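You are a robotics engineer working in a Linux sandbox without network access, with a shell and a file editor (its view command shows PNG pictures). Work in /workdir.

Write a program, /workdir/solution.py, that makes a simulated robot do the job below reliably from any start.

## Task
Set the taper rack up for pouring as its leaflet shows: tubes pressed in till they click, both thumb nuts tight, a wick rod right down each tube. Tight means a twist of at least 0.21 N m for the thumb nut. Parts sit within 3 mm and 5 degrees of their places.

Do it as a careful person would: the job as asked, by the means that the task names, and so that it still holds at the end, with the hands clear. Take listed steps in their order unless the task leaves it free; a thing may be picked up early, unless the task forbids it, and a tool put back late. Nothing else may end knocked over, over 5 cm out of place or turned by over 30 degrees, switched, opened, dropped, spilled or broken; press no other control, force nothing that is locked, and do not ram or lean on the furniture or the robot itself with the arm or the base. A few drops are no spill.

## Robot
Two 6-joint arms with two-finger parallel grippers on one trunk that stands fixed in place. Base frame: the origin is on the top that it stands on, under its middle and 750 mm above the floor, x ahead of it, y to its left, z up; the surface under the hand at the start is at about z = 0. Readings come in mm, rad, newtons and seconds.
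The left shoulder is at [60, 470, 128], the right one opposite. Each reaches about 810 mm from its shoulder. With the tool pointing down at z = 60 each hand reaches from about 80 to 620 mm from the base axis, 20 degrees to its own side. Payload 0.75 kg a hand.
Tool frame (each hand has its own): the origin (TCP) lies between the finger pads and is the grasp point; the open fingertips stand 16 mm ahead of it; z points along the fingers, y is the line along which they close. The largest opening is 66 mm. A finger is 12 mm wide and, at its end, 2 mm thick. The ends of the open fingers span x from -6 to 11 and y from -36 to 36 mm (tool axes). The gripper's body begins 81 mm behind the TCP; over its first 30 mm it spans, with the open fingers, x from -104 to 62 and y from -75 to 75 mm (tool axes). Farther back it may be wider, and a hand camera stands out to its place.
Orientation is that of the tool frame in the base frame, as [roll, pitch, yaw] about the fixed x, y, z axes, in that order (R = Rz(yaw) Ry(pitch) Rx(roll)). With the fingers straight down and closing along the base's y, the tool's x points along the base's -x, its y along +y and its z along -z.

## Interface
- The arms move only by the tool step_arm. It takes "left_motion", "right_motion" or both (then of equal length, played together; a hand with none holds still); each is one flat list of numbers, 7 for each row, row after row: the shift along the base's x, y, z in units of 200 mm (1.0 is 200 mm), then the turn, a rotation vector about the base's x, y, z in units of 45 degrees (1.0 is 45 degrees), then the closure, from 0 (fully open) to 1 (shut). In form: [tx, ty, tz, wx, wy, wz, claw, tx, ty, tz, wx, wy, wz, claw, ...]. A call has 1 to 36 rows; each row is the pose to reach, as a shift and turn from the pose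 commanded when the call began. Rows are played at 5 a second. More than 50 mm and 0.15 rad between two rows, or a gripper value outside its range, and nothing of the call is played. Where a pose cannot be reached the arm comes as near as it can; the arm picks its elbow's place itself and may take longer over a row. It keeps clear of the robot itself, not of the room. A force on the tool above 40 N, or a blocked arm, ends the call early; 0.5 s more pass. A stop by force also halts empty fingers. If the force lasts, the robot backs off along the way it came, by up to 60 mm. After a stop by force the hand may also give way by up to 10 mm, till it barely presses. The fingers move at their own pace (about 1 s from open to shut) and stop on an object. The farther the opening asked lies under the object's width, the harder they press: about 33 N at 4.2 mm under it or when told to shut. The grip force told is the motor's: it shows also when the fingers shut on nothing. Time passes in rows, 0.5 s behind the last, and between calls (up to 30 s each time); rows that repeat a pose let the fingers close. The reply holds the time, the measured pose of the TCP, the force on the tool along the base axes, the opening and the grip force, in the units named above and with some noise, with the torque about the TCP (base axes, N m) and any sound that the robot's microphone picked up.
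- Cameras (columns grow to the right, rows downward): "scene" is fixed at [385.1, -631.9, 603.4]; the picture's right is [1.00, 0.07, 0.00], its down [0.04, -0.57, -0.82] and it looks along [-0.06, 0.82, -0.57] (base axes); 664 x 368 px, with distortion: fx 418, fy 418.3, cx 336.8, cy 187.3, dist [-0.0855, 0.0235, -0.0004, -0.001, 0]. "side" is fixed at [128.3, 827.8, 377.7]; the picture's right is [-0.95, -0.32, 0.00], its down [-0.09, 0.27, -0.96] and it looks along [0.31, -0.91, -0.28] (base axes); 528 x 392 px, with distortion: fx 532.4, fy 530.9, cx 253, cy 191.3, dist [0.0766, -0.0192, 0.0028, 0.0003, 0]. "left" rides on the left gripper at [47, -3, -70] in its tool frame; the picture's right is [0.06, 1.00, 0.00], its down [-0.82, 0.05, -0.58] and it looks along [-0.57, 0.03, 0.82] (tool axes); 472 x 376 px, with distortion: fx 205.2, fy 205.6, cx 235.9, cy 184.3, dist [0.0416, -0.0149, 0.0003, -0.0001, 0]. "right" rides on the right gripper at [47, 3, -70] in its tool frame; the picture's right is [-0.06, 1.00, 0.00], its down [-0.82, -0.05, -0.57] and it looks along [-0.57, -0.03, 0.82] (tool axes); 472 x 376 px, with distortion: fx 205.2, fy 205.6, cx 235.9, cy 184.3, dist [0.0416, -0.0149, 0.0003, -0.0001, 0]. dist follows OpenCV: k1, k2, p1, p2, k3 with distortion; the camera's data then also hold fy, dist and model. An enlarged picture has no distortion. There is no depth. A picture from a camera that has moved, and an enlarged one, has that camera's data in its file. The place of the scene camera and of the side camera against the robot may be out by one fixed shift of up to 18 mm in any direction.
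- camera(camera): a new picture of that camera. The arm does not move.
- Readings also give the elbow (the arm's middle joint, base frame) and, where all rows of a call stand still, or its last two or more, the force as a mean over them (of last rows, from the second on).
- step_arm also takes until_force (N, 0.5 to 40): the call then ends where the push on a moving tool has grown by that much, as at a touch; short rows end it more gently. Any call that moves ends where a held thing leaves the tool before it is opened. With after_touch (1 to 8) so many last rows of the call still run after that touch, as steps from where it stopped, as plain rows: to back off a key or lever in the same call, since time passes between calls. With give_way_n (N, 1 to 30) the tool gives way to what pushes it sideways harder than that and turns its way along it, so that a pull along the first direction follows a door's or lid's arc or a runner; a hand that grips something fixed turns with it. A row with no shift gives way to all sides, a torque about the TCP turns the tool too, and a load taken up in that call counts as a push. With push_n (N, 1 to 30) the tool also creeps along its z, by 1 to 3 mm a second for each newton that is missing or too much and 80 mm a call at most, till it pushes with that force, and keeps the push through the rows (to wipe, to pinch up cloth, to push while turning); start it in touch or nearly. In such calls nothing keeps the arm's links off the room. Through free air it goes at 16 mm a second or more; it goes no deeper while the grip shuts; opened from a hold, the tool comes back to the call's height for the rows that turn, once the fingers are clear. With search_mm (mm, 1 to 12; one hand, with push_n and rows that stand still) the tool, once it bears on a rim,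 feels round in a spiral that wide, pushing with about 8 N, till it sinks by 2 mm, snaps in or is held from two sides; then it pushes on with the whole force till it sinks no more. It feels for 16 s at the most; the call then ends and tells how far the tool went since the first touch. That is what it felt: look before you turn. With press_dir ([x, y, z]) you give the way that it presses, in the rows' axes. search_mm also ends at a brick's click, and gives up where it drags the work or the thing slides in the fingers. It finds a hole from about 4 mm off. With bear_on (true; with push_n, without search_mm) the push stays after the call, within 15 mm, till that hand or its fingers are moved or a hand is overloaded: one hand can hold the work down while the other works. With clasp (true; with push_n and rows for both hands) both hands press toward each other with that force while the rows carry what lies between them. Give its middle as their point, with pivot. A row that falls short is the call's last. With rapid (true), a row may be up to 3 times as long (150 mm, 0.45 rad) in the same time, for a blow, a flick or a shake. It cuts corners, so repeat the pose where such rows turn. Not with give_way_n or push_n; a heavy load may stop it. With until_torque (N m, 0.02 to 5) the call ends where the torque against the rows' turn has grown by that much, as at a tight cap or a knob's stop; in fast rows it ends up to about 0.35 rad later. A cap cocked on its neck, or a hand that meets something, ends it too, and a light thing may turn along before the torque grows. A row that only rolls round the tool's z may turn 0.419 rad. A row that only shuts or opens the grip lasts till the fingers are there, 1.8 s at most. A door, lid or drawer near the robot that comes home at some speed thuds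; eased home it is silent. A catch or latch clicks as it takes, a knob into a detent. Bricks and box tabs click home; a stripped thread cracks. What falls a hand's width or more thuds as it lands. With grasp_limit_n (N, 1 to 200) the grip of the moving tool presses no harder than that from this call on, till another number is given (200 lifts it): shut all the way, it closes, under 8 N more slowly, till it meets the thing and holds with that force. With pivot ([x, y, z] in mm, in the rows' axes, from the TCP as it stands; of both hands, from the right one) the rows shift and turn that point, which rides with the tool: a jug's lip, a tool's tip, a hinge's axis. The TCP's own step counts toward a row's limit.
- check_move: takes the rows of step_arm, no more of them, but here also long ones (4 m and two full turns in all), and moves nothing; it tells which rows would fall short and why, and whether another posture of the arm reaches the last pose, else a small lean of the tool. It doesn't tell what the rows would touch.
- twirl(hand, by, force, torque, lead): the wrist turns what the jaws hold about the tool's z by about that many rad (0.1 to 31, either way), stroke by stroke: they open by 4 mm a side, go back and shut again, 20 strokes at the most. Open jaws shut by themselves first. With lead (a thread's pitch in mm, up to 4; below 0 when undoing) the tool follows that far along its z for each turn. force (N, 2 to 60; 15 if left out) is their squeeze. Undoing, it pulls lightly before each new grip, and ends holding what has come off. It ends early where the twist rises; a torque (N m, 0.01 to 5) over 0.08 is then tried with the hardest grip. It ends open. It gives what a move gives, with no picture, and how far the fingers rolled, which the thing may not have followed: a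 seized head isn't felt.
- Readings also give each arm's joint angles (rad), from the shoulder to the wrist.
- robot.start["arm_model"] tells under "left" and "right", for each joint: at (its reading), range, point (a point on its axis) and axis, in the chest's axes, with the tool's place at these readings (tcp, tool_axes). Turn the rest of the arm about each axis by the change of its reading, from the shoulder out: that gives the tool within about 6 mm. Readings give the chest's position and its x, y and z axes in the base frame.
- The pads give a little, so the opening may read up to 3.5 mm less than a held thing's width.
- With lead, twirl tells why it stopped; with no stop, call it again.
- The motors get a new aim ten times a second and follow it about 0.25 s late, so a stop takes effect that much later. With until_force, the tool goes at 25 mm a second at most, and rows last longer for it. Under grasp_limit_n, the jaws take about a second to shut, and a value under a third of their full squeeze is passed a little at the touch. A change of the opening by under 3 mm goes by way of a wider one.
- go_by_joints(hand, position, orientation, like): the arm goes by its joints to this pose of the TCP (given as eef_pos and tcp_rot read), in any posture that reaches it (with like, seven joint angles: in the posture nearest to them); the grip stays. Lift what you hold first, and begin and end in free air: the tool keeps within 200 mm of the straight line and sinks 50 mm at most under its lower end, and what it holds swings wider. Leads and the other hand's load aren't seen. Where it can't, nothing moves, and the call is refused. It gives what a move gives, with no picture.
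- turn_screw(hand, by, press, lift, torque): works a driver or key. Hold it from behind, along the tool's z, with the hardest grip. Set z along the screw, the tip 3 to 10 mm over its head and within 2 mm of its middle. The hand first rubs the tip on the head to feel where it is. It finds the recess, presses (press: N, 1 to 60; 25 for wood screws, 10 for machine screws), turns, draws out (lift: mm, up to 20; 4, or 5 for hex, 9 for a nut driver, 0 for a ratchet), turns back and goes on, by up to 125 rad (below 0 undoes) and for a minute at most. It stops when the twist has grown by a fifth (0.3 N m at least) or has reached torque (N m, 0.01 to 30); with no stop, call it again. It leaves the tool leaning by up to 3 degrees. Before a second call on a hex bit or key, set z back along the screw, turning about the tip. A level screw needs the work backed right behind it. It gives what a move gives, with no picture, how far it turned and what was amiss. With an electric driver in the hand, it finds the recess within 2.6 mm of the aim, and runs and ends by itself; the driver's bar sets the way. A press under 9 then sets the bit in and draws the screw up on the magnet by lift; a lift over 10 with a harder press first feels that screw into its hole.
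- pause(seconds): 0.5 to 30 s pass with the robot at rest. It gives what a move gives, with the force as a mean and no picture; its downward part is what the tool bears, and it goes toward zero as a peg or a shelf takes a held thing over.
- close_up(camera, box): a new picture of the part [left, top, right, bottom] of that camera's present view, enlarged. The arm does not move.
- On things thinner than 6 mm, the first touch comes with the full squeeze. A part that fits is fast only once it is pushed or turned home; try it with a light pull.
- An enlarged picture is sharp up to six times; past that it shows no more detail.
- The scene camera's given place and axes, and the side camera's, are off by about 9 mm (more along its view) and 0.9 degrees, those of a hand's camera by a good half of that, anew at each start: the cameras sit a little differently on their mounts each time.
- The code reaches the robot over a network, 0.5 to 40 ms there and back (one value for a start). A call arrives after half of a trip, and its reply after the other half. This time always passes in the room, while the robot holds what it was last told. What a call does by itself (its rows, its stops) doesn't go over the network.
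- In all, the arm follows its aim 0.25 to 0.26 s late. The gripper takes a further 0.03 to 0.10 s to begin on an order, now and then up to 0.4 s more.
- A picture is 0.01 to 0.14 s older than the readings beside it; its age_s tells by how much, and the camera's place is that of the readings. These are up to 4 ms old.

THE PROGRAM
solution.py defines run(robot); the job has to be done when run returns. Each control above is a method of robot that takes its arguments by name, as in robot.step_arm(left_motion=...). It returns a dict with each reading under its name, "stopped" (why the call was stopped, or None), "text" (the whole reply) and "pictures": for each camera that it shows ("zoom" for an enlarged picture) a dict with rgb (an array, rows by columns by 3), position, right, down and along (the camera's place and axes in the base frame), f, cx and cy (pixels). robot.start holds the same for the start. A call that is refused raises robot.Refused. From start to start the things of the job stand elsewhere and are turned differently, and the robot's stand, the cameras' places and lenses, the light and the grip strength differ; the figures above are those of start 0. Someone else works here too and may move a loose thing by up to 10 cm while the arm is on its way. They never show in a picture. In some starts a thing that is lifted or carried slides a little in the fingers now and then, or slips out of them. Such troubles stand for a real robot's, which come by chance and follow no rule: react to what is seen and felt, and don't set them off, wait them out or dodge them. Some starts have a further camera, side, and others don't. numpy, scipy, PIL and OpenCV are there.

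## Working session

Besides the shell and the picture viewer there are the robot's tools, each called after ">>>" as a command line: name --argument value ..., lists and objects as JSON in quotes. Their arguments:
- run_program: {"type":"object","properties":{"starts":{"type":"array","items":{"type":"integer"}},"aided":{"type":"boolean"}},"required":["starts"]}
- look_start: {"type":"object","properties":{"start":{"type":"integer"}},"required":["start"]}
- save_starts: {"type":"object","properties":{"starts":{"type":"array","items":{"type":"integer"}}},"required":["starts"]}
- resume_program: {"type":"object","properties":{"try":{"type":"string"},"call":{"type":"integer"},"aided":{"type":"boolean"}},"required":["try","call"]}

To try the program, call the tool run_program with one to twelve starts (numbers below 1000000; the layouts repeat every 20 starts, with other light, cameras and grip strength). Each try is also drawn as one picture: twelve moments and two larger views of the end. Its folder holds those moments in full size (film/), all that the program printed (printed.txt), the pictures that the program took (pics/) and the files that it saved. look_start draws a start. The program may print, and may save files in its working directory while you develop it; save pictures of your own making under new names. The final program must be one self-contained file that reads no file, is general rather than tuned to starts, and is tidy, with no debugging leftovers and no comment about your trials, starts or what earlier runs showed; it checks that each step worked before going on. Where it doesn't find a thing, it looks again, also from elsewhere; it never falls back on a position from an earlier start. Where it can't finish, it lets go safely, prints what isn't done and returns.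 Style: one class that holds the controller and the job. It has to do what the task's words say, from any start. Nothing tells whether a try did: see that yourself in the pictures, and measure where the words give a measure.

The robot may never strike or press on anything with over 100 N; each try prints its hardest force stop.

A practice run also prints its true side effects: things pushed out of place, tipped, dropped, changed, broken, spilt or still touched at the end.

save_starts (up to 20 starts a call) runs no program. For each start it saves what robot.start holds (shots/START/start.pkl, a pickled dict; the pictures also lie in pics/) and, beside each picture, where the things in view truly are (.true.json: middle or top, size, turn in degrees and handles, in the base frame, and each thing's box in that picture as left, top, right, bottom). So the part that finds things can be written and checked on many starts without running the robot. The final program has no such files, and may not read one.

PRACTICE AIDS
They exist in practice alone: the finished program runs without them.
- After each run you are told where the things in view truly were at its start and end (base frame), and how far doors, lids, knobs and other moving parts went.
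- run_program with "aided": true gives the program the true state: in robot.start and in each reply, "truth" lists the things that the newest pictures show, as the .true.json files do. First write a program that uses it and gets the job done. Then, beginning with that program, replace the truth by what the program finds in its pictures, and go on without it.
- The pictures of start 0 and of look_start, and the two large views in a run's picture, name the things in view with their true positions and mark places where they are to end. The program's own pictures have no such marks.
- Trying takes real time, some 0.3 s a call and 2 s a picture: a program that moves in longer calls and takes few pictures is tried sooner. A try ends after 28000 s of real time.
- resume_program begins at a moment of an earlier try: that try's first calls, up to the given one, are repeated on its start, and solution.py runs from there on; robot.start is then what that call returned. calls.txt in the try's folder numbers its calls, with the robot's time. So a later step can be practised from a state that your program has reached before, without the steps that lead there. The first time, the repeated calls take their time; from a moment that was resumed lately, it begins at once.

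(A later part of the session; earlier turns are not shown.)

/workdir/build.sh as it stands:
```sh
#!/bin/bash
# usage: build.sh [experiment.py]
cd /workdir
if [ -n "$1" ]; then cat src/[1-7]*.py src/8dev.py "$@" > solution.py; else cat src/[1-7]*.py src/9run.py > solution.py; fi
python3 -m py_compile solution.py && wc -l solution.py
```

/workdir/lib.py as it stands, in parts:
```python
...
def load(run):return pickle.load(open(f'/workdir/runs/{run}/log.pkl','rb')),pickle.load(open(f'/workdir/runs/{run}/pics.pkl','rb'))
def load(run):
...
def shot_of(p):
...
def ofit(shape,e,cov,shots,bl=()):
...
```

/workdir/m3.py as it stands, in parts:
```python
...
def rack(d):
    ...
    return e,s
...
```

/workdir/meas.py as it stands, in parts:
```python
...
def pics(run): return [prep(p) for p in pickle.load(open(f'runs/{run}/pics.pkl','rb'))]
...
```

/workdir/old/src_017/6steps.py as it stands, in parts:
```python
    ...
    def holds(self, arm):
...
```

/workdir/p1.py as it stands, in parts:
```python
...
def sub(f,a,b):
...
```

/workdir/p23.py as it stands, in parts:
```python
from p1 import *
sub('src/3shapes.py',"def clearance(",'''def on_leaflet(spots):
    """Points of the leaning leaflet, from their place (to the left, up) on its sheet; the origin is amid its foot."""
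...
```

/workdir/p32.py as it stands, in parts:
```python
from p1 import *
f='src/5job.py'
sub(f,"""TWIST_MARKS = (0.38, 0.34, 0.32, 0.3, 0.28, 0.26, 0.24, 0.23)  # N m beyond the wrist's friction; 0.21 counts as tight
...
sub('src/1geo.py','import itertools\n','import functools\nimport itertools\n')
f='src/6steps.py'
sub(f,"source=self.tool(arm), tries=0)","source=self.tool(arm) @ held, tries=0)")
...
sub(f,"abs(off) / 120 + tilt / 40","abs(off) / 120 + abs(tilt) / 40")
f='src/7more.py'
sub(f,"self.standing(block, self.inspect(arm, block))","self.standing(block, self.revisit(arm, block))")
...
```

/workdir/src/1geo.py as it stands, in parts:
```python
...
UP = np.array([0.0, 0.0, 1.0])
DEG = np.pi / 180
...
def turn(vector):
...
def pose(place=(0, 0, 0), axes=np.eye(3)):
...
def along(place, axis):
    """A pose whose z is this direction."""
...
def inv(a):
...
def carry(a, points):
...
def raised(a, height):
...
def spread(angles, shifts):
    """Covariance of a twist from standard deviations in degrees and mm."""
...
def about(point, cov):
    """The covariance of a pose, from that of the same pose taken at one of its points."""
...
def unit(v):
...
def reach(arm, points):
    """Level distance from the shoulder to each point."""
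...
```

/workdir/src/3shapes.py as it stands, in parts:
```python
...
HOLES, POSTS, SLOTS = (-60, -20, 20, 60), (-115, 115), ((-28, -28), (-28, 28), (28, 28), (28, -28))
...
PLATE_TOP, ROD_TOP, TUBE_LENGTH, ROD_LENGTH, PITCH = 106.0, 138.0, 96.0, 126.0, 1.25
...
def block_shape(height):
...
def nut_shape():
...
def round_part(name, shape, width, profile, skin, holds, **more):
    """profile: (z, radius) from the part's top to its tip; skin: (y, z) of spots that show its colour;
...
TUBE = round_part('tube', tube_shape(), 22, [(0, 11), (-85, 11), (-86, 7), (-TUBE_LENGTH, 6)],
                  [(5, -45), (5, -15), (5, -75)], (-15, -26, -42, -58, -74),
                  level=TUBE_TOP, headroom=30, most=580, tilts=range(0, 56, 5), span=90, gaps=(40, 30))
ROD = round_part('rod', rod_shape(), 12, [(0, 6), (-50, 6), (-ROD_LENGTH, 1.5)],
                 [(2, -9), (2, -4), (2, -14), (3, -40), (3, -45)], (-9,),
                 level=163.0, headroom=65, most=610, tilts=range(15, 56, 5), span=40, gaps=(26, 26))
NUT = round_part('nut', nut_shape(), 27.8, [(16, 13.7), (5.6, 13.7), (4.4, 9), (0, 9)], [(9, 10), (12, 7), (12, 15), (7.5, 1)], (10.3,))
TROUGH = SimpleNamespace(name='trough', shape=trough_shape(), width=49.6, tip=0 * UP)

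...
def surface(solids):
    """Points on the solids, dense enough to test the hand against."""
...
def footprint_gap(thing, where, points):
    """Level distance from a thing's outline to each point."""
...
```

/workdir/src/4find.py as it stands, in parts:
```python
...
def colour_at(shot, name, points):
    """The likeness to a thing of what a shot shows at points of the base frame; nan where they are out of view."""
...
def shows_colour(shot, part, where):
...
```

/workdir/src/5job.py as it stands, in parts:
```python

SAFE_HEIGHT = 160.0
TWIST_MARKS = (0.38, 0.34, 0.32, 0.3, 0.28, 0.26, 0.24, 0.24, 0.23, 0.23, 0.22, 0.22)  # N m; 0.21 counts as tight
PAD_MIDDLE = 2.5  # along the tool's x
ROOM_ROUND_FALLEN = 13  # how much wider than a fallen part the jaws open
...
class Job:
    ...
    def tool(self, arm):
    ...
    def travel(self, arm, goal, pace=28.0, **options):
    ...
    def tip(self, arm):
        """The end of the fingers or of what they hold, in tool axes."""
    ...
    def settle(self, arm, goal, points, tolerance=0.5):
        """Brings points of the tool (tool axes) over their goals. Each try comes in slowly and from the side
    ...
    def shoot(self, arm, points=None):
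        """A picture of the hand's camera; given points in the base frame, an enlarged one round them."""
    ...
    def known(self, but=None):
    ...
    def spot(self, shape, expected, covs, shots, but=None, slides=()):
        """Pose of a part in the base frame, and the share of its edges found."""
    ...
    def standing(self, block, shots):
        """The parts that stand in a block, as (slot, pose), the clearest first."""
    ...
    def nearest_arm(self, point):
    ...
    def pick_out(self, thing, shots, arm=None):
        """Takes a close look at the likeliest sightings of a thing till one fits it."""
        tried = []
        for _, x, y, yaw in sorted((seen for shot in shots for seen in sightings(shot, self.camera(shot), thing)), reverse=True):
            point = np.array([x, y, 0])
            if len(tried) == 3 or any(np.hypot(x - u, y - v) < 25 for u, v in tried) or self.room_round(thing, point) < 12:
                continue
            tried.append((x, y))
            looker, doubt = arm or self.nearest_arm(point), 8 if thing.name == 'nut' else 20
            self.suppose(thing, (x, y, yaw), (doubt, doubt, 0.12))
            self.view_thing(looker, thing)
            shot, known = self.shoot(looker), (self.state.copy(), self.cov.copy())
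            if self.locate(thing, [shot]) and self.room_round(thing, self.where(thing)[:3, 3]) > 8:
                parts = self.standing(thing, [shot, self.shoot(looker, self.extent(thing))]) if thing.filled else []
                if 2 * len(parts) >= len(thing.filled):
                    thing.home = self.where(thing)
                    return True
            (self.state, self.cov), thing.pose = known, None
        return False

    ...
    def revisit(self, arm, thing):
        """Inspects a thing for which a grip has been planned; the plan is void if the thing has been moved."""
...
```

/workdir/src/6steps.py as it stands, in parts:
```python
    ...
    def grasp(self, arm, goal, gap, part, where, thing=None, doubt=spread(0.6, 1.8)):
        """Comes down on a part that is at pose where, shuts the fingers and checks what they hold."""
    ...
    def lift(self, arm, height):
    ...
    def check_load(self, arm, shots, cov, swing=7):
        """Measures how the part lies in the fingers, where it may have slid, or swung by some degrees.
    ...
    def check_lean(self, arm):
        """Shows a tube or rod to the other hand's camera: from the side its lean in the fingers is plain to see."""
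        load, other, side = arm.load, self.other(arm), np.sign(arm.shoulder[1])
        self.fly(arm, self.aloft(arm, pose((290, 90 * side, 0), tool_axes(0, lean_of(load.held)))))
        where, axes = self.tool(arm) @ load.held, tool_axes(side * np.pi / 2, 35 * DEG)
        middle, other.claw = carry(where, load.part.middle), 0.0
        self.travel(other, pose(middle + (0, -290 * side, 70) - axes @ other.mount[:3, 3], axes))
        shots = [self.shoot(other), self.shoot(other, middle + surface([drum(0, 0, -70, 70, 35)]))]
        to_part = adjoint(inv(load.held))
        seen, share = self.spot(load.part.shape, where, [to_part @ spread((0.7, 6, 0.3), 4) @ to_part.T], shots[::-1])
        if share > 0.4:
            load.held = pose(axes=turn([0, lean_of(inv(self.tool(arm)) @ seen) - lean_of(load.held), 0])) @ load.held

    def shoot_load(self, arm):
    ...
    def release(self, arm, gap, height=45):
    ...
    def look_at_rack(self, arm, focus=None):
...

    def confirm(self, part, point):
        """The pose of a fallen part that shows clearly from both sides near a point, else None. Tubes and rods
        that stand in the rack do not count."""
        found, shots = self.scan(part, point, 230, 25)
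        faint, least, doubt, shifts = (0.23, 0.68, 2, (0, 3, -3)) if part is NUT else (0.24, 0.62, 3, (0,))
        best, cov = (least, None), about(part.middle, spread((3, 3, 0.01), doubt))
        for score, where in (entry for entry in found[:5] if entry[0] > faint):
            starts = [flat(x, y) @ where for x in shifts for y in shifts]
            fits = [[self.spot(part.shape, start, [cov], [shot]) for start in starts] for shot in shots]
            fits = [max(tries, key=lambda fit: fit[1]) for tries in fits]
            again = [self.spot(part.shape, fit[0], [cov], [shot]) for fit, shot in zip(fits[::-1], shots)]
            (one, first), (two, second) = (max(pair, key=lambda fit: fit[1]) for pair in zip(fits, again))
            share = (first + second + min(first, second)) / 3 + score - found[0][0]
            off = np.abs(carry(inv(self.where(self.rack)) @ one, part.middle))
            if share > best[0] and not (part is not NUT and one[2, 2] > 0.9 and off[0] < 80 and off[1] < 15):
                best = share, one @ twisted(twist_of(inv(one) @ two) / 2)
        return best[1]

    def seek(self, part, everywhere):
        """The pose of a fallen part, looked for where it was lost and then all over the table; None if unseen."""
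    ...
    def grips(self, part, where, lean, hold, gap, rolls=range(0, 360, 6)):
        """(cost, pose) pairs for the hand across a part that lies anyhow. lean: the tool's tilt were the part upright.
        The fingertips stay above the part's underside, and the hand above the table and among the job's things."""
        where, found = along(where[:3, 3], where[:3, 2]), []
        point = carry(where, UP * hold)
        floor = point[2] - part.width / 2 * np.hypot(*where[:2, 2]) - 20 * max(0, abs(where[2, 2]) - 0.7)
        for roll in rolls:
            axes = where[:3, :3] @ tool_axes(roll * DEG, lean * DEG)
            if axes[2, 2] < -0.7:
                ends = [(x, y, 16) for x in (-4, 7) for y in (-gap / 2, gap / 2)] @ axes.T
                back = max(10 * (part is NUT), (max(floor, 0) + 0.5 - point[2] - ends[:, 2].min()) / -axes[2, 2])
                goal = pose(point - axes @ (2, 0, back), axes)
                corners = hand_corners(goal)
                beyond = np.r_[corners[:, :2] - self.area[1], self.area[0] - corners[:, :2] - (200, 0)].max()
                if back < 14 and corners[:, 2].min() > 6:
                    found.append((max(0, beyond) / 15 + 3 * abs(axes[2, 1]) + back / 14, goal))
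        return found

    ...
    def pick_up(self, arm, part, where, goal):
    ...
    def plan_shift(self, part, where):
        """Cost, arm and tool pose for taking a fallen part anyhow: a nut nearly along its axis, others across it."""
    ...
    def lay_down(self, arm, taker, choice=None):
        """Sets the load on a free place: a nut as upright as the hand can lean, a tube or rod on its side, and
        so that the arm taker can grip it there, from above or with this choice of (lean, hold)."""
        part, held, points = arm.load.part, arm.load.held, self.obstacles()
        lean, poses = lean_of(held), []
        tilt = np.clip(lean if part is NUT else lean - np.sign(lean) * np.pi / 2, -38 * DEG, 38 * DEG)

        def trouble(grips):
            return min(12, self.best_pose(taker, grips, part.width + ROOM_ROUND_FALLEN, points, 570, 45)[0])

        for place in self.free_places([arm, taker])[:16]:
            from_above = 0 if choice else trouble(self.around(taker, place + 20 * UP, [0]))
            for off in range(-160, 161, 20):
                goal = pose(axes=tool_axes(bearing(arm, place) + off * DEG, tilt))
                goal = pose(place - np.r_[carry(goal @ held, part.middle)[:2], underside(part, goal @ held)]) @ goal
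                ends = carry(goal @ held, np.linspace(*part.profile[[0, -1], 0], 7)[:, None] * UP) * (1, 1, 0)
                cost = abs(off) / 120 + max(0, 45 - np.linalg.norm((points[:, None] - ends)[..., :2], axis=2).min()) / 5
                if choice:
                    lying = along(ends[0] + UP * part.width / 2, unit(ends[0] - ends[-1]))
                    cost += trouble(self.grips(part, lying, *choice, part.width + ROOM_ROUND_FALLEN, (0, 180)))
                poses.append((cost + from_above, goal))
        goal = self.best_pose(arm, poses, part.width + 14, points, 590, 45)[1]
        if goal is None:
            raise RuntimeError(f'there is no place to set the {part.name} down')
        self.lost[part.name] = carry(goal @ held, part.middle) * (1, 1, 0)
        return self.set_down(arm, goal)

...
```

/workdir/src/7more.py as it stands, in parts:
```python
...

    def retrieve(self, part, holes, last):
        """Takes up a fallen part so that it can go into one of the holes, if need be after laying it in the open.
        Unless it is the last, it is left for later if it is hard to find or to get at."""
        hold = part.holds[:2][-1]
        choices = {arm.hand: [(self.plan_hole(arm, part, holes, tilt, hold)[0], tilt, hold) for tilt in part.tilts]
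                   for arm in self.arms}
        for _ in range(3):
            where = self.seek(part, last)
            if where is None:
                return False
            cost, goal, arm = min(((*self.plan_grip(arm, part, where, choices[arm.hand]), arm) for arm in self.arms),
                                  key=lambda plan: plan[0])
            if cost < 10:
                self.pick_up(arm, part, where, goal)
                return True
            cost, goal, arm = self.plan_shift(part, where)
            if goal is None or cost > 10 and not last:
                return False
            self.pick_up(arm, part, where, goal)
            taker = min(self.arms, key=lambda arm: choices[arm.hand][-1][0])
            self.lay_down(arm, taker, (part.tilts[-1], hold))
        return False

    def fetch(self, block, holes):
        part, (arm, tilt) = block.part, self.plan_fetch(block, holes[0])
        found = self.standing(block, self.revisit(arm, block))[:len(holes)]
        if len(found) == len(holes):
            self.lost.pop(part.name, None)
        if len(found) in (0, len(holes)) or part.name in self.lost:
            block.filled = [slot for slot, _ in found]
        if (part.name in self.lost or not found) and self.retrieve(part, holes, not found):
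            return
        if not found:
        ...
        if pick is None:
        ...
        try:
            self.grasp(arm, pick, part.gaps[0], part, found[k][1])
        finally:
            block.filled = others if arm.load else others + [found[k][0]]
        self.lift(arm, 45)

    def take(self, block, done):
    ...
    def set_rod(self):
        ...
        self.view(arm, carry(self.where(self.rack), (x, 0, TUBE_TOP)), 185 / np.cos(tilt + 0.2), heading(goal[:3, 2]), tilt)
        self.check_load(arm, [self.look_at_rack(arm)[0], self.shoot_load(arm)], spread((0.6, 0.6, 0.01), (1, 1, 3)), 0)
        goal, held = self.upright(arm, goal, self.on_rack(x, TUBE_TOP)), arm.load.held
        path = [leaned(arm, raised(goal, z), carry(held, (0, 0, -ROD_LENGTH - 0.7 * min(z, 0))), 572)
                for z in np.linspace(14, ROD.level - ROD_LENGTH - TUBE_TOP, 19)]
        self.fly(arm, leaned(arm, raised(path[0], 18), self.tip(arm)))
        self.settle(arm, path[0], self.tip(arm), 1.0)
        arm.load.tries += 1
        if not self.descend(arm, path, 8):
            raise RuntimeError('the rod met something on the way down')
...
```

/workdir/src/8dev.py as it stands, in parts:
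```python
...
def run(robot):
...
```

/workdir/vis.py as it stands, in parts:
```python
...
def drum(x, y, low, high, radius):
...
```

```bash
cd /workdir && export OMP_NUM_THREADS=1 OPENBLAS_NUM_THREADS=1; cat > p33.py <<'EOF'
from p1 import *
f='src/7more.py'
sub(f,'''    def retrieve(self, part, holes, last):
        """Takes up a fallen part so that it can go into one of the holes, if need be after laying it in the open.
        Unless it is the last, it is left for later if it is hard to find or to get at."""''',
'''    def retrieve(self, part, holes, last, where):
        """Takes up a fallen part so that it can go into one of the holes, if need be after laying it in the open.
        Unless it is the last, it is left for later if it is hard to find or to get at. where: its pose, if known."""''')
sub(f,'''            where = self.seek(part, last)
            if where is None:
                return False
            cost, goal, arm = min(''','''            where = self.seek(part, last) if where is None else where
            if where is None:
                return False
            cost, goal, arm = min(''')
sub(f,'''            cost, goal, arm = self.plan_shift(part, where)
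            if goal is None or cost > 10 and not last:
                return False
            self.pick_up(arm, part, where, goal)
            taker = min(self.arms, key=lambda arm: choices[arm.hand][-1][0])
            self.lay_down(arm, taker, (part.tilts[-1], hold))
        return False
''','''            plans = [(*self.plan_shift(piece, where), piece) for piece in [part] + [ROD_SHAFT] * (part is ROD)]
            cost, goal, arm, piece = min(plans, key=lambda plan: plan[0] + 6 * (plan[3] is ROD_SHAFT))
            if goal is None or cost > 10 and not last:
                return False
            self.pick_up(arm, piece, where, goal)
            taker, where = min(self.arms, key=lambda arm: choices[arm.hand][-1][0]), None
            self.lay_down(arm, taker, (part.tilts[-1], hold))
        return False

    def perched(self, block, shots):
        """The pose of a part that has fallen back only a little way into its hole in the block, else None."""
        part = block.part
        cov = about(part.tip + 12 * UP, spread((8, 8, 0.01), (0.8, 0.8, 8)))
        for slot in sorted(set(block.slots) - set(block.filled)):
            mouth = block.pose @ pose((*slot[:2], block.size[2]))
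            where, share = self.spot(part.shape, mouth @ pose(-part.tip - 12 * UP), [cov], shots[::-1])
            if share > 0.62 and shows_colour(shots[-1], part, where):
                return where
        return None

    def draw_out(self, arm, block):
        """Lifts the load out of its block. If it sticks, wood shows beyond the block's outline: both are set back."""
        start = self.tool(arm)
        self.lift(arm, 45)
        shot, top = self.shoot(arm), carry(raised(block.pose, 35), surface(block.shape[1]))
        eye = shot['camera'][:3, 3]
        behind = eye + (top - eye) * (eye[2] - top[:, 2:] + 35) / (eye[2] - top[:, 2:])
        wood = colour_at(shot, block.name, top[footprint_gap(block, block.pose, behind) > 6])
        if np.sum(wood > 0.5) > max(8, np.sum(wood <= 0.5)):
            self.travel(arm, start, 4, until_force=10)
            self.release(arm, block.part.gaps[0])
            raise RuntimeError(f'the {block.part.name} sticks in its block')
''')
sub(f,'''        found = self.standing(block, self.revisit(arm, block))[:len(holes)]
''','''        shots = self.revisit(arm, block)
        found = self.standing(block, shots)[:len(holes)]
''')
sub(f,"self.retrieve(part, holes, not found):","self.retrieve(part, holes, not found, self.perched(block, shots)):")
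sub(f,'''            self.grasp(arm, pick, part.gaps[0], part, found[k][1])
        finally:
            block.filled = others if arm.load else others + [found[k][0]]
        self.lift(arm, 45)
''','''            self.grasp(arm, pick, part.gaps[0], part, found[k][1])
            self.draw_out(arm, block)
        finally:
            block.filled = others if arm.load or part.name in self.lost else others + [found[k][0]]
''')
sub(f,'''        self.check_load(arm, [self.look_at_rack(arm)[0], self.shoot_load(arm)], spread((0.6, 0.6, 0.01), (1, 1, 3)), 0)
''','''        self.check_load(arm, [self.look_at_rack(arm)[0], self.shoot_load(arm)], spread((0.6, 0.6, 0.01), (1, 1, 3)), 0)
        arm.load.tries += 1
''')
sub(f,'''        self.settle(arm, path[0], self.tip(arm), 1.0)
        arm.load.tries += 1
''','''        self.settle(arm, path[0], self.tip(arm), 1.0)
''')
f='src/3shapes.py'
sub(f,'''NUT = round_part('nut', nut_shape(), 27.8, [(16, 13.7), (5.6, 13.7), (4.4, 9), (0, 9)], [(9, 10), (12, 7), (12, 15), (7.5, 1)], (10.3,))
''','''ROD_SHAFT = SimpleNamespace(**{**vars(ROD), 'width': 3, 'holds': (-62, -80, -100)})
NUT = round_part('nut', nut_shape(), 27.8, [(16, 13.7), (5.6, 13.7), (4.4, 9), (0, 9)],
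                 [(9, 10), (12, 7), (12, 15), (7.5, 1)], (10.3,))
''')
f='src/6steps.py'
sub(f,"floor = point[2] - part.width / 2 * np.hypot","floor = point[2] - part.profile[0, 1] * np.hypot")
sub(f,"lying = along(ends[0] + UP * part.width / 2,","lying = along(ends[0] + UP * part.profile[0, 1],")
sub(f,'''            off = np.abs(carry(inv(self.where(self.rack)) @ one, part.middle))
            if share > best[0] and not (part is not NUT and one[2, 2] > 0.9 and off[0] < 80 and off[1] < 15):
''','''            if share > best[0] and not self.in_rack(part, one):
''')
sub(f,'''    def confirm(self, part, point):
        """The pose of a fallen part that shows clearly from both sides near a point, else None. Tubes and rods
        that stand in the rack do not count."""
''','''    def in_rack(self, part, where):
        """Tells whether a sighting is that of a tube or rod which stands in the rack."""
        middle, knob = carry(inv(self.where(self.rack)) @ where, [part.middle, UP * part.holds[0]])
        if part is ROD and any(np.linalg.norm(knob - (x, 0, ROD_TOP + part.holds[0])) < 11 for x in self.rods_in):
            return True
        return part is not NUT and where[2, 2] > 0.9 and abs(middle[0]) < 80 and abs(middle[1]) < 15

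    def confirm(self, part, point):
        """The pose of a fallen part that shows clearly from both sides near a point, else None."""
''')
sub(f,'''        seen, share = self.spot(load.part.shape, where, [to_part @ spread((0.7, 6, 0.3), 4) @ to_part.T], shots[::-1])
''','''        covs = [to_part @ spread((0.7, swing, 0.3), 4) @ to_part.T for swing in (6, 20)]
        seen, share = self.spot(load.part.shape, where, covs, shots[::-1])
''')
sub(f,"drum(0, 0, -70, 70, 35)","drum(0, 0, -70, 70, 55)")
f='src/5job.py'
sub(f,'''            tried.append((x, y))
            looker, doubt = arm or self.nearest_arm(point), 8 if thing.name == 'nut' else 20
''','''            looker = arm if arm and reach(arm, point) < FARTHEST_LOOK else self.nearest_arm(point)
            if reach(looker, point) > FARTHEST_LOOK:
                continue
            tried.append((x, y))
            doubt = 8 if thing.name == 'nut' else 20
''')
sub(f,"SAFE_HEIGHT = 160.0\n","SAFE_HEIGHT = 160.0\nFARTHEST_LOOK = 740  # level distance from the shoulder\n")
EOF
python3 p33.py; cat p1.py | head -20; cat > z4.py <<'EOF'
from lib import *
# perched test on old pictures
def trial(run,n,name,h,top,part):
    P=pickle.load(open(f'runs/{run}/pics.pkl','rb'));F=pickle.load(open(f'runs/{run}/fits.pkl','rb'));D={p['n']:p for p in P}
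    for f in F:
        sol=f['shape'][1]
        if f['who']=='locate' and sol[0][0]=='box' and sol[0][2][0]==50 and sol[0][2][2]==h and f['share']>.6 and len(f['ns'])==2 and (n is None or f['ns'][1] in n):
            for k in f['ns']:
                if D[k]['rgb'].ndim<3:D[k]['rgb']=cv2.imdecode(D[k]['rgb'],1)
            shots=[shot_of(D[k]) for k in f['ns']][::-1];out=[];t=time.time()
            cov=about(part.tip+12*UP,spread((8,8,.01),(.8,.8,8)))
            for sl in SLOTS:
                e=f['seen']@pose((*sl,h))@pose(-part.tip-12*UP)
                s,sh,_=ofit(part.shape,e,cov,shots,[(block_shape(h)[1],f['seen'],1.)])
                w=shots[0]['camera']@s
                out.append('%.2f%s z%.0f l%.0f'%(sh,'+' if shows_colour(shots[0],part,w) else '-',(inv(f['seen'])@s)[2,3],np.degrees(np.arccos(w[2,2]))))
            print(run,f['ns'],out,'%.1fs'%(time.time()-t))
trial('042_start157',None,'rod block',40,134,ROD)
trial('042_start157',None,'tube block',22,107,TUBE)
trial('042_start163',range(0,760),'rod block',40,134,ROD)
trial('042_start163',None,'tube block',22,107,TUBE)
EOF
python3 z4.py
```

```text
import re
def sub(f,a,b):
    s=open(f).read();assert s.count(a)==1,(f,a,s.count(a));open(f,'w').write(s.replace(a,b))
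def between(f,a,b,new):
    s=open(f).read();i=s.index(a);j=s.index(b,i) if b else len(s);open(f,'w').write(s[:i]+new+s[j:])
042_start157 [488, 489] ['0.70+ z136 l1', '0.77+ z134 l1', '0.79+ z135 l1', '0.73+ z136 l1'] 0.4s
042_start157 [520, 521] ['0.40+ z149 l24', '0.79+ z134 l1', '0.77+ z135 l1', '0.75+ z136 l2'] 0.4s
042_start157 [552, 553] ['0.42+ z149 l24', '0.34+ z156 l23', '0.78+ z135 l1', '0.75+ z135 l1'] 0.4s
042_start157 [575, 576] ['0.40+ z150 l12', '0.37- z154 l0', '0.78+ z135 l2', '0.70+ z153 l21'] 0.4s
042_start157 [624, 625] ['0.36+ z149 l11', '0.38- z147 l6', '0.12- z156 l22', '0.65+ z152 l23'] 0.4s
042_start157 [750, 751] ['0.34+ z150 l11', '0.44- z159 l5', '0.14- z155 l21', '0.67+ z152 l23'] 0.4s
042_start157 [40, 41] ['0.80- z106 l1', '0.79+ z104 l1', '0.83+ z107 l0', '0.86+ z107 l1'] 0.3s
042_start157 [66, 67] ['0.79- z106 l1', '0.82+ z103 l1', '0.38+ z108 l37', '0.84+ z107 l1'] 0.4s
042_start157 [93, 94] ['0.81+ z105 l1', '0.22+ z103 l9', '0.35- z110 l9', '0.83+ z107 l1'] 0.4s
042_start157 [117, 118] ['0.31- z106 l21', '0.32- z116 l11', '0.12+ z104 l10', '0.83+ z107 l0'] 0.4s
042_start157 [158, 159] ['0.35- z98 l15', '0.28+ z105 l10', '0.33+ z109 l8', '0.83+ z106 l1'] 0.4s
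042_start163 [520, 521] ['0.85+ z137 l2', '0.90+ z135 l1', '0.79+ z140 l1', '0.78+ z136 l1'] 0.4s
042_start163 [550, 551] ['0.86+ z136 l2', '0.38+ z160 l24', '0.80+ z140 l1', '0.80+ z136 l2'] 0.4s
042_start163 [580, 581] ['0.41+ z151 l24', '0.50+ z158 l24', '0.78+ z139 l1', '0.81+ z136 l2'] 0.4s
042_start163 [628, 629] ['0.42+ z151 l23', '0.36+ z163 l30', '0.35- z146 l24', '0.82+ z136 l2'] 0.4s
042_start163 [671, 672] ['0.16- z153 l0', '0.42- z162 l17', '0.32- z155 l1', '0.17- z160 l22'] 0.4s
042_start163 [699, 700] ['0.16- z154 l1', '0.46- z163 l20', '0.40- z154 l0', '0.14- z153 l21'] 0.4s
042_start163 [725, 726] ['0.16- z154 l0', '0.43- z162 l20', '0.34- z154 l0', '0.27- z155 l1'] 0.3s
042_start163 [754, 755] ['0.19- z152 l0', '0.40- z154 l19', '0.41- z154 l1', '0.15- z161 l22'] 0.4s
042_start163 [40, 41] ['0.77+ z104 l1', '0.68- z102 l0', '0.82- z107 l1', '0.80- z104 l2'] 0.3s
042_start163 [67, 68] ['0.76+ z103 l1', '0.09+ z104 l6', '0.82- z105 l1', '0.85- z104 l1'] 0.3s
042_start163 [90, 91] ['0.23+ z104 l11', '0.11+ z105 l5', '0.83- z105 l1', '0.86- z105 l1'] 0.3s
042_start163 [119, 120] ['0.18- z101 l11', '0.11+ z105 l3', '0.28- z108 l17', '0.83- z104 l1'] 0.3s
```

```bash
cd /workdir && export OMP_NUM_THREADS=1 OPENBLAS_NUM_THREADS=1; cat > p34.py <<'EOF'
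from p1 import *
f='src/7more.py'
sub(f,"spread((8, 8, 0.01), (0.8, 0.8, 8))","spread((11, 11, 0.01), (0.8, 0.8, 8))")
sub(f,"if share > 0.62 and shows_colour(shots[-1], part, where):","if share > 0.6 and (part is TUBE or shows_colour(shots[-1], part, where)):")
EOF
python3 p34.py; cat > x_jam.py <<'EOF'
def experiment(s):
    rng=np.random.default_rng(int(abs(s.reading['left_eef_pos'][0]*10+s.reading['right_eef_pos'][1]*100+s.reading['pictures']['left']['rgb'].sum())))
    old=s.draw_out;n=[0];shaft=[0]
    def draw_out(arm,block):
        if block.part is ROD:
            n[0]+=1
            if n[0]==1:
                T=s.tool(arm);a=rng.choice([-1,1])*rng.uniform(4,7);pv=pose(carry(T@arm.load.held,(0,0,-110)))
                ax=unit(np.cross(T[:3,1],UP));s.travel(arm,pv@pose(axes=turn(ax*a*DEG))@inv(pv)@T,4);print('jam %.0f'%a)
            if n[0]==3:s.pending=[0,rng.uniform(.55,.8)]
            if len(s.rods_in)==2 and not shaft[0]:
                shaft[0]=1;s.pending=[2,rng.uniform(.3,1)]
        old(arm,block)
    s.draw_out=draw_out
    og=s.plan_grip
    def plan_grip(arm,part,where,ch):
        c,g=og(arm,part,where,ch)
        return (c+30*(shaft[0]==1 and part is ROD),g)
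    s.plan_grip=plan_grip
    op=s.pick_up
    def pick_up(arm,part,where,goal):
        print('pick_up',part.width,carry(where,part.middle).round(),where[:3,2].round(1));op(arm,part,where,goal)
        if part is ROD_SHAFT:shaft[0]=2
    s.pick_up=pick_up
    def set_nut():s.nuts_tight.append(0)
    s.set_nut=set_nut
    s.run()
EOF
./build.sh x_jam.py
```

```text
2215 solution.py
```

>>> run_program --starts '[158,165,166,167,168,169,170,171]'

```text
start 158: the program ran to its end; ended at 1263 s after 707 calls; force stops 0; side effects: tr rods tipped; tr rod1 on the floor; tr rod2 is still touched; picture: runs/043_start158/film.png
truly, at the start (base frame, mm): rack base middle [342.0, 112.0, 59.0], turned -82.0 degrees; wick rod middle [437.0, -128.0, 71.0], turned 93.0 degrees; wick rod middle [434.0, -72.0, 71.0], turned 93.0 degrees; wick rod middle [379.0, -73.0, 71.0], turned 93.0 degrees; wick rod middle [381.0, -130.0, 71.0], turned 93.0 degrees; pouring trough middle [145.0, -23.0, 10.0], turned 100.0 degrees; mould tube middle [412.0, 333.0, 59.0], turned 90.0 degrees; mould tube middle [412.0, 389.0, 59.0], turned 90.0 degrees; mould tube middle [356.0, 389.0, 59.0], turned 90.0 degrees; mould tube middle [356.0, 333.0, 59.0], turned 90.0 degrees; thumb nut middle [204.0, 221.0, 8.0], turned -168.0 degrees; thumb nut middle [232.0, 32.0, 8.0], turned 103.0 degrees; rod block middle [408.0, -101.0, 20.0], turned -87.0 degrees; tube block middle [384.0, 361.0, 11.0], turned -90.0 degrees; taper rack leaflet middle [579.0, 139.0, 133.0], turned -89.0 degrees; lantern post middle [360.0, -330.0, 69.0], turned -90.0 degrees
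truly, at the end (base frame, mm): rack base middle [320.0, 114.0, 59.0], turned -92.0 degrees; wick rod middle [130.0, 245.0, 33.0], turned -68.0 degrees; wick rod middle [-936.0, 302.0, -744.0], turned 96.0 degrees; wick rod middle [123.0, 491.0, 275.0], turned 168.0 degrees; wick rod middle [-93.0, 98.0, 6.0], turned -35.0 degrees; pouring trough middle [303.0, 116.0, 112.0], turned 80.0 degrees; mould tube middle [322.0, 174.0, 57.0], turned 40.0 degrees; mould tube middle [321.0, 134.0, 57.0], turned 72.0 degrees; mould tube middle [318.0, 54.0, 57.0], turned 68.0 degrees; mould tube middle [319.0, 94.0, 57.0], turned 46.0 degrees; thumb nut middle [195.0, 225.0, 8.0], turned -162.0 degrees; thumb nut middle [232.0, 32.0, 8.0], turned 103.0 degrees; lantern post middle [360.0, -390.0, 69.0], turned -90.0 degrees; lantern post middle [360.0, -330.0, 69.0], turned -90.0 degrees; lantern post middle [420.0, -390.0, 69.0], turned -90.0 degrees; lantern post middle [420.0, -330.0, 69.0], turned -90.0 degrees
TypeError("'NoneType' object is not subscriptable") | wall 1734 clock 1263 | latched | 3 | jam 4 | Trying again: the rack is not to be seen. | Trying again: the rack is not to be seen. | Trying again: the rack is not to be seen. | Trying again: the rack is not to be seen. | Trying again: the rack is not to be seen. | Trying again: the rack is not to be seen. | Trying again: the rack is not to be seen. | Trying again: the rod has left the fingers. | Traceback (most recent call last): | TypeError: 'NoneType' object is not subscriptable

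start 165: the program ran to its end; ended at 564 s after 347 calls; force stops 0; side effects: none; picture: runs/043_start165/film.png
truly, at the start (base frame, mm): rack base middle [316.0, 111.0, 59.0], turned -94.0 degrees; wick rod middle [332.0, -141.0, 71.0], turned 89.0 degrees; wick rod middle [334.0, -86.0, 71.0], turned 89.0 degrees; wick rod middle [279.0, -83.0, 71.0], turned 89.0 degrees; wick rod middle [276.0, -139.0, 71.0], turned 89.0 degrees; pouring trough middle [207.0, 136.0, 10.0], turned -99.0 degrees; mould tube middle [356.0, 323.0, 59.0], turned 64.0 degrees; mould tube middle [381.0, 373.0, 59.0], turned 64.0 degrees; mould tube middle [330.0, 398.0, 59.0], turned 64.0 degrees; mould tube middle [306.0, 347.0, 59.0], turned 64.0 degrees; thumb nut middle [111.0, 297.0, 8.0], turned -121.0 degrees; thumb nut middle [206.0, -141.0, 8.0], turned 165.0 degrees; lantern post middle [420.0, -390.0, 69.0], turned -90.0 degrees; lantern post middle [360.0, -390.0, 69.0], turned -90.0 degrees; lantern post middle [420.0, -330.0, 69.0], turned -90.0 degrees; lantern post middle [360.0, -330.0, 69.0], turned -90.0 degrees
truly, at the end (base frame, mm): rack base middle [316.0, 111.0, 59.0], turned -94.0 degrees; wick rod middle [315.0, 92.0, 75.0], turned 106.0 degrees; wick rod middle [312.0, 52.0, 75.0], turned 110.0 degrees; wick rod middle [321.0, 172.0, 75.0], turned 122.0 degrees; wick rod middle [318.0, 132.0, 75.0], turned 108.0 degrees; pouring trough middle [316.0, 112.0, 108.0], turned -94.0 degrees; mould tube middle [321.0, 171.0, 57.0], turned 15.0 degrees; mould tube middle [318.0, 131.0, 57.0], turned -22.0 degrees; mould tube middle [312.0, 52.0, 57.0], turned -11.0 degrees; mould tube middle [315.0, 92.0, 57.0], turned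 25.0 degrees; thumb nut middle [111.0, 297.0, 8.0], turned -121.0 degrees; thumb nut middle [206.0, -141.0, 8.0], turned 165.0 degrees; lantern post middle [360.0, -390.0, 69.0], turned -90.0 degrees; lantern post middle [360.0, -330.0, 69.0], turned -90.0 degrees; lantern post middle [420.0, -390.0, 69.0], turned -90.0 degrees; lantern post middle [420.0, -330.0, 69.0], turned -90.0 degrees
ok | wall 705 clock 564 | latched | 4 | jam -4 | forced drop rod [288. -31. 272.] | Trying again: the rod has left the fingers. | pick_up 3 [118.  44.   4.] [ 0.9 -0.3  0.1] | pick_up 12 [169. 213.   3.] [ 0.  -1.   0.1] | The rack is set up.

start 166: the program ran to its end; ended at 624 s after 383 calls; force stops 0; side effects: none; picture: runs/043_start166/film.png
truly, at the start (base frame, mm): rack base middle [416.0, 80.0, 59.0], turned -78.0 degrees; wick rod middle [488.0, -212.0, 71.0], turned 96.0 degrees; wick rod middle [482.0, -156.0, 71.0], turned 96.0 degrees; wick rod middle [427.0, -160.0, 71.0], turned 96.0 degrees; wick rod middle [432.0, -216.0, 71.0], turned 96.0 degrees; pouring trough middle [295.0, 164.0, 10.0], turned -84.0 degrees; mould tube middle [453.0, 275.0, 59.0], turned 66.0 degrees; mould tube middle [476.0, 326.0, 59.0], turned 66.0 degrees; mould tube middle [425.0, 350.0, 59.0], turned 66.0 degrees; mould tube middle [402.0, 299.0, 59.0], turned 66.0 degrees; thumb nut middle [188.0, 216.0, 8.0], turned -32.0 degrees; thumb nut middle [349.0, -170.0, 8.0], turned -128.0 degrees; tube block middle [439.0, 312.0, 11.0], turned -114.0 degrees; rod block middle [458.0, -186.0, 20.0], turned -84.0 degrees; taper rack leaflet middle [624.0, 182.0, 133.0], turned -91.0 degrees; lantern post middle [410.0, -380.0, 69.0], turned -90.0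 degrees
truly, at the end (base frame, mm): rack base middle [385.0, 73.0, 59.0], turned -92.0 degrees; wick rod middle [384.0, 53.0, 75.0], turned 26.0 degrees; wick rod middle [382.0, 12.0, 75.0], turned 141.0 degrees; wick rod middle [386.0, 93.0, 75.0], turned 134.0 degrees; wick rod middle [388.0, 133.0, 75.0], turned 133.0 degrees; pouring trough middle [386.0, 72.0, 108.0], turned -93.0 degrees; mould tube middle [386.0, 93.0, 57.0], turned 64.0 degrees; mould tube middle [388.0, 133.0, 57.0], turned 18.0 degrees; mould tube middle [384.0, 53.0, 57.0], turned 20.0 degrees; mould tube middle [383.0, 13.0, 57.0], turned 8.0 degrees; thumb nut middle [188.0, 216.0, 8.0], turned -32.0 degrees; thumb nut middle [349.0, -170.0, 8.0], turned -128.0 degrees; lantern post middle [410.0, -380.0, 69.0], turned -90.0 degrees; lantern post middle [410.0, -440.0, 69.0], turned -90.0 degrees; lantern roof middle [295.0, -420.0, 32.0], turned -85.0 degrees; lantern post middle [470.0, -380.0, 69.0], turned -90.0 degrees
ok | wall 768 clock 624 | latched | 4 | jam 6 | forced drop rod [ 392. -107.  280.] | Trying again: the rod has left the fingers. | pick_up 3 [ 457. -121.   47.] [-0.3 -1.  -0. ] | pick_up 12 [200. -15.   7.] [-0.6  0.8 -0. ] | The rack is set up.

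start 167: the program ran to its end; ended at 1959 s after 1003 calls; force stops 0; side effects: none; picture: runs/043_start167/film.png
truly, at the start (base frame, mm): rack base middle [418.0, 62.0, 59.0], turned -109.0 degrees; wick rod middle [469.0, -186.0, 71.0], turned 86.0 degrees; wick rod middle [473.0, -130.0, 71.0], turned 86.0 degrees; wick rod middle [419.0, -124.0, 71.0], turned 86.0 degrees; wick rod middle [413.0, -180.0, 71.0], turned 86.0 degrees; pouring trough middle [223.0, 63.0, 10.0], turned -88.0 degrees; mould tube middle [433.0, 304.0, 59.0], turned 127.0 degrees; mould tube middle [399.0, 348.0, 59.0], turned 127.0 degrees; mould tube middle [354.0, 314.0, 59.0], turned 127.0 degrees; mould tube middle [388.0, 270.0, 59.0], turned 127.0 degrees; thumb nut middle [138.0, 166.0, 8.0], turned -159.0 degrees; thumb nut middle [295.0, -62.0, 8.0], turned 121.0 degrees; lantern base middle [380.0, -610.0, 14.0], turned -90.0 degrees; lantern candle middle [260.0, -700.0, 28.0], turned 90.0 degrees; lantern pane middle [404.0, -810.0, 56.0], turned -90.0 degrees; lantern post middle [410.0, -440.0, 69.0], turned -90.0 degrees
truly, at the end (base frame, mm): rack base middle [418.0, 62.0, 59.0], turned -109.0 degrees; wick rod middle [421.0, -34.0, 187.0], turned 65.0 degrees; wick rod middle [437.0, 21.0, 187.0], turned 55.0 degrees; wick rod middle [385.0, 36.0, 187.0], turned 53.0 degrees; wick rod middle [131.0, -393.0, 8.0], turned -112.0 degrees; pouring trough middle [417.0, 62.0, 108.0], turned -110.0 degrees; mould tube middle [438.0, 118.0, 57.0], turned 62.0 degrees; mould tube middle [411.0, 43.0, 57.0], turned 74.0 degrees; mould tube middle [398.0, 5.0, 57.0], turned 99.0 degrees; mould tube middle [424.0, 80.0, 57.0], turned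 69.0 degrees; thumb nut middle [138.0, 166.0, 8.0], turned -159.0 degrees; thumb nut middle [295.0, -62.0, 8.0], turned 121.0 degrees; lantern roof middle [295.0, -420.0, 32.0], turned -85.0 degrees; tube block middle [393.0, 310.0, 11.0], turned -54.0 degrees; lantern post middle [410.0, -380.0, 69.0], turned -90.0 degrees; lantern post middle [410.0, -440.0, 69.0], turned -90.0 degrees
TypeError("'NoneType' object is not subscriptable") | wall 2529 clock 1959 | latched | 4 | jam 5 | Trying again: the rack does not show clearly. | Trying again: the rack does not show clearly. | Trying again: the rack does not show clearly. | Trying again: the rack does not show clearly. | Trying again: the rack is not to be seen. | Trying again: the rack does not show clearly. | Trying again: the rack is not to be seen. | Trying again: the rod has left the fingers. | Traceback (most recent call last): | TypeError: 'NoneType' object is not subscriptable

start 168: the program ran to its end; ended at 2131 s after 1290 calls; force stops 0; side effects: tr rods tipped; picture: runs/043_start168/film.png
truly, at the start (base frame, mm): rack base middle [384.0, 81.0, 59.0], turned -93.0 degrees; wick rod middle [463.0, -213.0, 71.0], turned 99.0 degrees; wick rod middle [455.0, -158.0, 71.0], turned 99.0 degrees; wick rod middle [401.0, -164.0, 71.0], turned 99.0 degrees; wick rod middle [407.0, -220.0, 71.0], turned 99.0 degrees; pouring trough middle [224.0, 75.0, 10.0], turned -130.0 degrees; mould tube middle [430.0, 294.0, 59.0], turned 73.0 degrees; mould tube middle [447.0, 347.0, 59.0], turned 73.0 degrees; mould tube middle [394.0, 364.0, 59.0], turned 73.0 degrees; mould tube middle [377.0, 311.0, 59.0], turned 73.0 degrees; thumb nut middle [214.0, 266.0, 8.0], turned 80.0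 degrees; thumb nut middle [301.0, -182.0, 8.0], turned 162.0 degrees; tube block middle [412.0, 329.0, 11.0], turned -107.0 degrees; rod block middle [432.0, -189.0, 20.0], turned -81.0 degrees; taper rack leaflet middle [642.0, 25.0, 133.0], turned -91.0 degrees; lantern post middle [410.0, -380.0, 69.0], turned -90.0 degrees
truly, at the end (base frame, mm): rack base middle [384.0, 81.0, 59.0], turned -93.0 degrees; wick rod middle [245.0, -54.0, 75.0], turned 101.0 degrees; wick rod middle [180.0, 16.0, 13.0], turned 93.0 degrees; wick rod middle [217.0, -6.0, 14.0], turned -103.0 degrees; wick rod middle [388.0, 141.0, 75.0], turned -154.0 degrees; pouring trough middle [384.0, 81.0, 108.0], turned -93.0 degrees; mould tube middle [387.0, 141.0, 57.0], turned 41.0 degrees; mould tube middle [385.0, 101.0, 57.0], turned -21.0 degrees; mould tube middle [380.0, 21.0, 57.0], turned 56.0 degrees; mould tube middle [383.0, 61.0, 57.0], turned 28.0 degrees; thumb nut middle [214.0, 266.0, 8.0], turned 80.0 degrees; thumb nut middle [301.0, -182.0, 8.0], turned 162.0 degrees; lantern post middle [410.0, -380.0, 69.0], turned -90.0 degrees; lantern post middle [410.0, -440.0, 69.0], turned -90.0 degrees; lantern roof middle [295.0, -420.0, 32.0], turned -85.0 degrees; lantern post middle [470.0, -380.0, 69.0], turned -90.0 degrees
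ok | wall 2312 clock 2131 | latched | 1 | Trying again: the tube has left the fingers. | pick_up 22 [442. 449.  12.] [-0.9  0.4 -0. ] | pick_up 22 [170. 223.  14.] [-0.9  0.4 -0. ] | jam 5 | Trying again: a tube stands loose. | Left for later: a tube stands loose. | Trying again: the rod block is not to be seen. | Trying again: the rod block is not to be seen. | Trying again: the rod block is not to be seen. | Trying again: the rod block is not to be seen. | Trying again: the rod block is not to be seen. | Trying again: the rod block is not to be seen. | Trying again: the rod block is not to be seen. | Trying again: the rod block is not to be seen. | Trying again: the rod block is not to be seen. | Trying again: the rod block is not to be seen. | Trying again: the rod block is not to be seen. | Trying again: the rod block is not to be seen. | Trying again: the rod block is not to be seen. | Trying again: the rod block is not to be seen. | Giving up: the rod block is not to be seen. | Not done: 3 tubes to click in, 3 rods to put in.

start 169: the program ran to its end; ended at 392 s after 286 calls; force stops 0; side effects: none; picture: runs/043_start169/film.png
truly, at the start (base frame, mm): rack base middle [316.0, 45.0, 59.0], turned 23.0 degrees; wick rod middle [420.0, -139.0, 71.0], turned 121.0 degrees; wick rod middle [392.0, -91.0, 71.0], turned 121.0 degrees; wick rod middle [344.0, -117.0, 71.0], turned 121.0 degrees; wick rod middle [371.0, -166.0, 71.0], turned 120.0 degrees; pouring trough middle [125.0, 207.0, 10.0], turned 170.0 degrees; mould tube middle [430.0, 359.0, 59.0], turned 119.0 degrees; mould tube middle [402.0, 408.0, 59.0], turned 119.0 degrees; mould tube middle [353.0, 381.0, 59.0], turned 119.0 degrees; mould tube middle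 [381.0, 332.0, 59.0], turned 119.0 degrees; thumb nut middle [166.0, 325.0, 8.0], turned 113.0 degrees; thumb nut middle [138.0, 63.0, 8.0], turned 30.0 degrees; rod block middle [382.0, -128.0, 20.0], turned -59.0 degrees; taper rack leaflet middle [581.0, 40.0, 133.0], turned -93.0 degrees; tube block middle [392.0, 370.0, 11.0], turned -61.0 degrees; lantern post middle [360.0, -330.0, 69.0], turned -90.0 degrees
truly, at the end (base frame, mm): rack base middle [316.0, 45.0, 59.0], turned 23.0 degrees; wick rod middle [420.0, -139.0, 71.0], turned 121.0 degrees; wick rod middle [392.0, -91.0, 71.0], turned 121.0 degrees; wick rod middle [344.0, -117.0, 71.0], turned 121.0 degrees; wick rod middle [371.0, -166.0, 71.0], turned 120.0 degrees; pouring trough middle [125.0, 207.0, 10.0], turned 170.0 degrees; mould tube middle [428.0, 360.0, 59.0], turned 119.0 degrees; mould tube middle [400.0, 409.0, 59.0], turned 119.0 degrees; mould tube middle [351.0, 382.0, 59.0], turned 130.0 degrees; mould tube middle [379.0, 333.0, 59.0], turned 119.0 degrees; thumb nut middle [166.0, 325.0, 8.0], turned 113.0 degrees; thumb nut middle [138.0, 63.0, 8.0], turned 30.0 degrees; lantern post middle [360.0, -390.0, 69.0], turned -90.0 degrees; lantern post middle [360.0, -330.0, 69.0], turned -90.0 degrees; lantern post middle [420.0, -390.0, 69.0], turned -90.0 degrees; lantern post middle [420.0, -330.0, 69.0], turned -90.0 degrees
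ok | wall 519 clock 392 | latched | 0 | Trying again: the tube sticks in its block. | Trying again: the tube sticks in its block. | Trying again: the tube sticks in its block. | Trying again: the tube sticks in its block. | Trying again: the tube sticks in its block. | Trying again: the tube sticks in its block. | Trying again: the tube sticks in its block. | Trying again: the tube sticks in its block. | Trying again: the tube sticks in its block. | Trying again: the tube sticks in its block. | Trying again: the tube sticks in its block. | Trying again: the tube sticks in its block. | Trying again: the tube sticks in its block. | Trying again: the tube sticks in its block. | Giving up: the tube sticks in its block. | Not done: 4 tubes to click in, 1 trough to put on, 2 nuts to tighten, 4 rods to put in.

start 170: the program ran to its end; ended at 804 s after 477 calls; force stops 0; side effects: none; picture: runs/043_start170/film.png
truly, at the start (base frame, mm): rack base middle [399.0, 64.0, 59.0], turned 115.0 degrees; wick rod middle [363.0, -224.0, 71.0], turned 73.0 degrees; wick rod middle [380.0, -171.0, 71.0], turned 73.0 degrees; wick rod middle [328.0, -153.0, 71.0], turned 73.0 degrees; wick rod middle [309.0, -206.0, 71.0], turned 73.0 degrees; pouring trough middle [270.0, 70.0, 10.0], turned -90.0 degrees; mould tube middle [338.0, 295.0, 59.0], turned 60.0 degrees; mould tube middle [366.0, 343.0, 59.0], turned 60.0 degrees; mould tube middle [318.0, 372.0, 59.0], turned 60.0 degrees; mould tube middle [290.0, 323.0, 59.0], turned 60.0 degrees; thumb nut middle [209.0, 289.0, 8.0], turned -18.0 degrees; thumb nut middle [178.0, 57.0, 8.0], turned 65.0 degrees; rod block middle [345.0, -189.0, 20.0], turned -107.0 degrees; taper rack leaflet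 middle [606.0, 22.0, 133.0], turned -91.0 degrees; tube block middle [328.0, 333.0, 11.0], turned -120.0 degrees; lantern post middle [410.0, -380.0, 69.0], turned -90.0 degrees
truly, at the end (base frame, mm): rack base middle [367.0, 49.0, 59.0], turned 99.0 degrees; wick rod middle [364.0, 68.0, 75.0], turned 72.0 degrees; wick rod middle [370.0, 29.0, 75.0], turned 44.0 degrees; wick rod middle [377.0, -11.0, 75.0], turned 4.0 degrees; wick rod middle [358.0, 109.0, 75.0], turned 93.0 degrees; pouring trough middle [368.0, 49.0, 108.0], turned -81.0 degrees; mould tube middle [358.0, 108.0, 57.0], turned 31.0 degrees; mould tube middle [364.0, 69.0, 57.0], turned -1.0 degrees; mould tube middle [370.0, 29.0, 57.0], turned 19.0 degrees; mould tube middle [376.0, -10.0, 57.0], turned 6.0 degrees; thumb nut middle [209.0, 289.0, 8.0], turned -18.0 degrees; thumb nut middle [178.0, 57.0, 8.0], turned 65.0 degrees; lantern post middle [410.0, -380.0, 69.0], turned -90.0 degrees; lantern post middle [410.0, -440.0, 69.0], turned -90.0 degrees; lantern roof middle [295.0, -420.0, 32.0], turned -85.0 degrees; tube block middle [328.0, 334.0, 11.0], turned -121.0 degrees
ok | wall 1010 clock 804 | latched | 4 | jam -5 | forced drop rod [343. -78. 280.] | Trying again: the rod has left the fingers. | pick_up 3 [363. -93.   4.] [ 0.7 -0.7  0. ] | Trying again: the hand met something in its way. | Trying again: the arm does not get where it should. | pick_up 3 [364. -92.   5.] [ 0.7 -0.7 -0. ] | Trying again: the fingers met something on the way down. | pick_up 3 [363. -93.   6.] [ 0.7 -0.7 -0. ] | pick_up 12 [229. -72.   4.] [-0.5  0.8  0. ] | The rack is set up.

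start 171: the program ran to its end; ended at 657 s after 403 calls; force stops 0; side effects: none; picture: runs/043_start171/film.png
truly, at the start (base frame, mm): rack base middle [400.0, 134.0, 59.0], turned -96.0 degrees; wick rod middle [446.0, -127.0, 71.0], turned 78.0 degrees; wick rod middle [458.0, -72.0, 71.0], turned 78.0 degrees; wick rod middle [405.0, -60.0, 71.0], turned 78.0 degrees; wick rod middle [392.0, -114.0, 71.0], turned 78.0 degrees; pouring trough middle [203.0, 83.0, 10.0], turned -149.0 degrees; mould tube middle [471.0, 350.0, 59.0], turned 73.0 degrees; mould tube middle [487.0, 403.0, 59.0], turned 73.0 degrees; mould tube middle [434.0, 420.0, 59.0], turned 73.0 degrees; mould tube middle [417.0, 366.0, 59.0], turned 73.0 degrees; thumb nut middle [233.0, 269.0, 8.0], turned 177.0 degrees; thumb nut middle [286.0, -117.0, 8.0], turned -29.0 degrees; rod block middle [426.0, -93.0, 20.0], turned -102.0 degrees; taper rack leaflet middle [606.0, 51.0, 133.0], turned -90.0 degrees; tube block middle [452.0, 385.0, 11.0], turned -107.0 degrees; lantern post middle [410.0, -330.0, 69.0], turned -90.0 degrees
truly, at the end (base frame, mm): rack base middle [386.0, 137.0, 59.0], turned -103.0 degrees; wick rod middle [382.0, 118.0, 75.0], turned -101.0 degrees; wick rod middle [373.0, 79.0, 75.0], turned 111.0 degrees; wick rod middle [400.0, 196.0, 75.0], turned 68.0 degrees; wick rod middle [391.0, 156.0, 75.0], turned 31.0 degrees; pouring trough middle [386.0, 137.0, 108.0], turned -103.0 degrees; mould tube middle [399.0, 196.0, 57.0], turned 10.0 degrees; mould tube middle [391.0, 157.0, 57.0], turned -29.0 degrees; mould tube middle [373.0, 79.0, 57.0], turned -11.0 degrees; mould tube middle [382.0, 118.0, 57.0], turned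 12.0 degrees; thumb nut middle [233.0, 269.0, 8.0], turned 177.0 degrees; thumb nut middle [288.0, -121.0, 8.0], turned -24.0 degrees; lantern post middle [410.0, -390.0, 69.0], turned -90.0 degrees; lantern post middle [410.0, -330.0, 69.0], turned -90.0 degrees; lantern roof middle [295.0, -370.0, 32.0], turned -85.0 degrees; lantern post middle [470.0, -390.0, 69.0], turned -90.0 degrees
ok | wall 834 clock 657 | latched | 4 | jam 4 | forced drop rod [412. -79. 269.] | Trying again: the rod has left the fingers. | pick_up 3 [ 293. -105.   10.] [-1.  -0.2 -0. ] | pick_up 12 [200.  41.   3.] [ 0.1 -1.   0. ] | The rack is set up.
```

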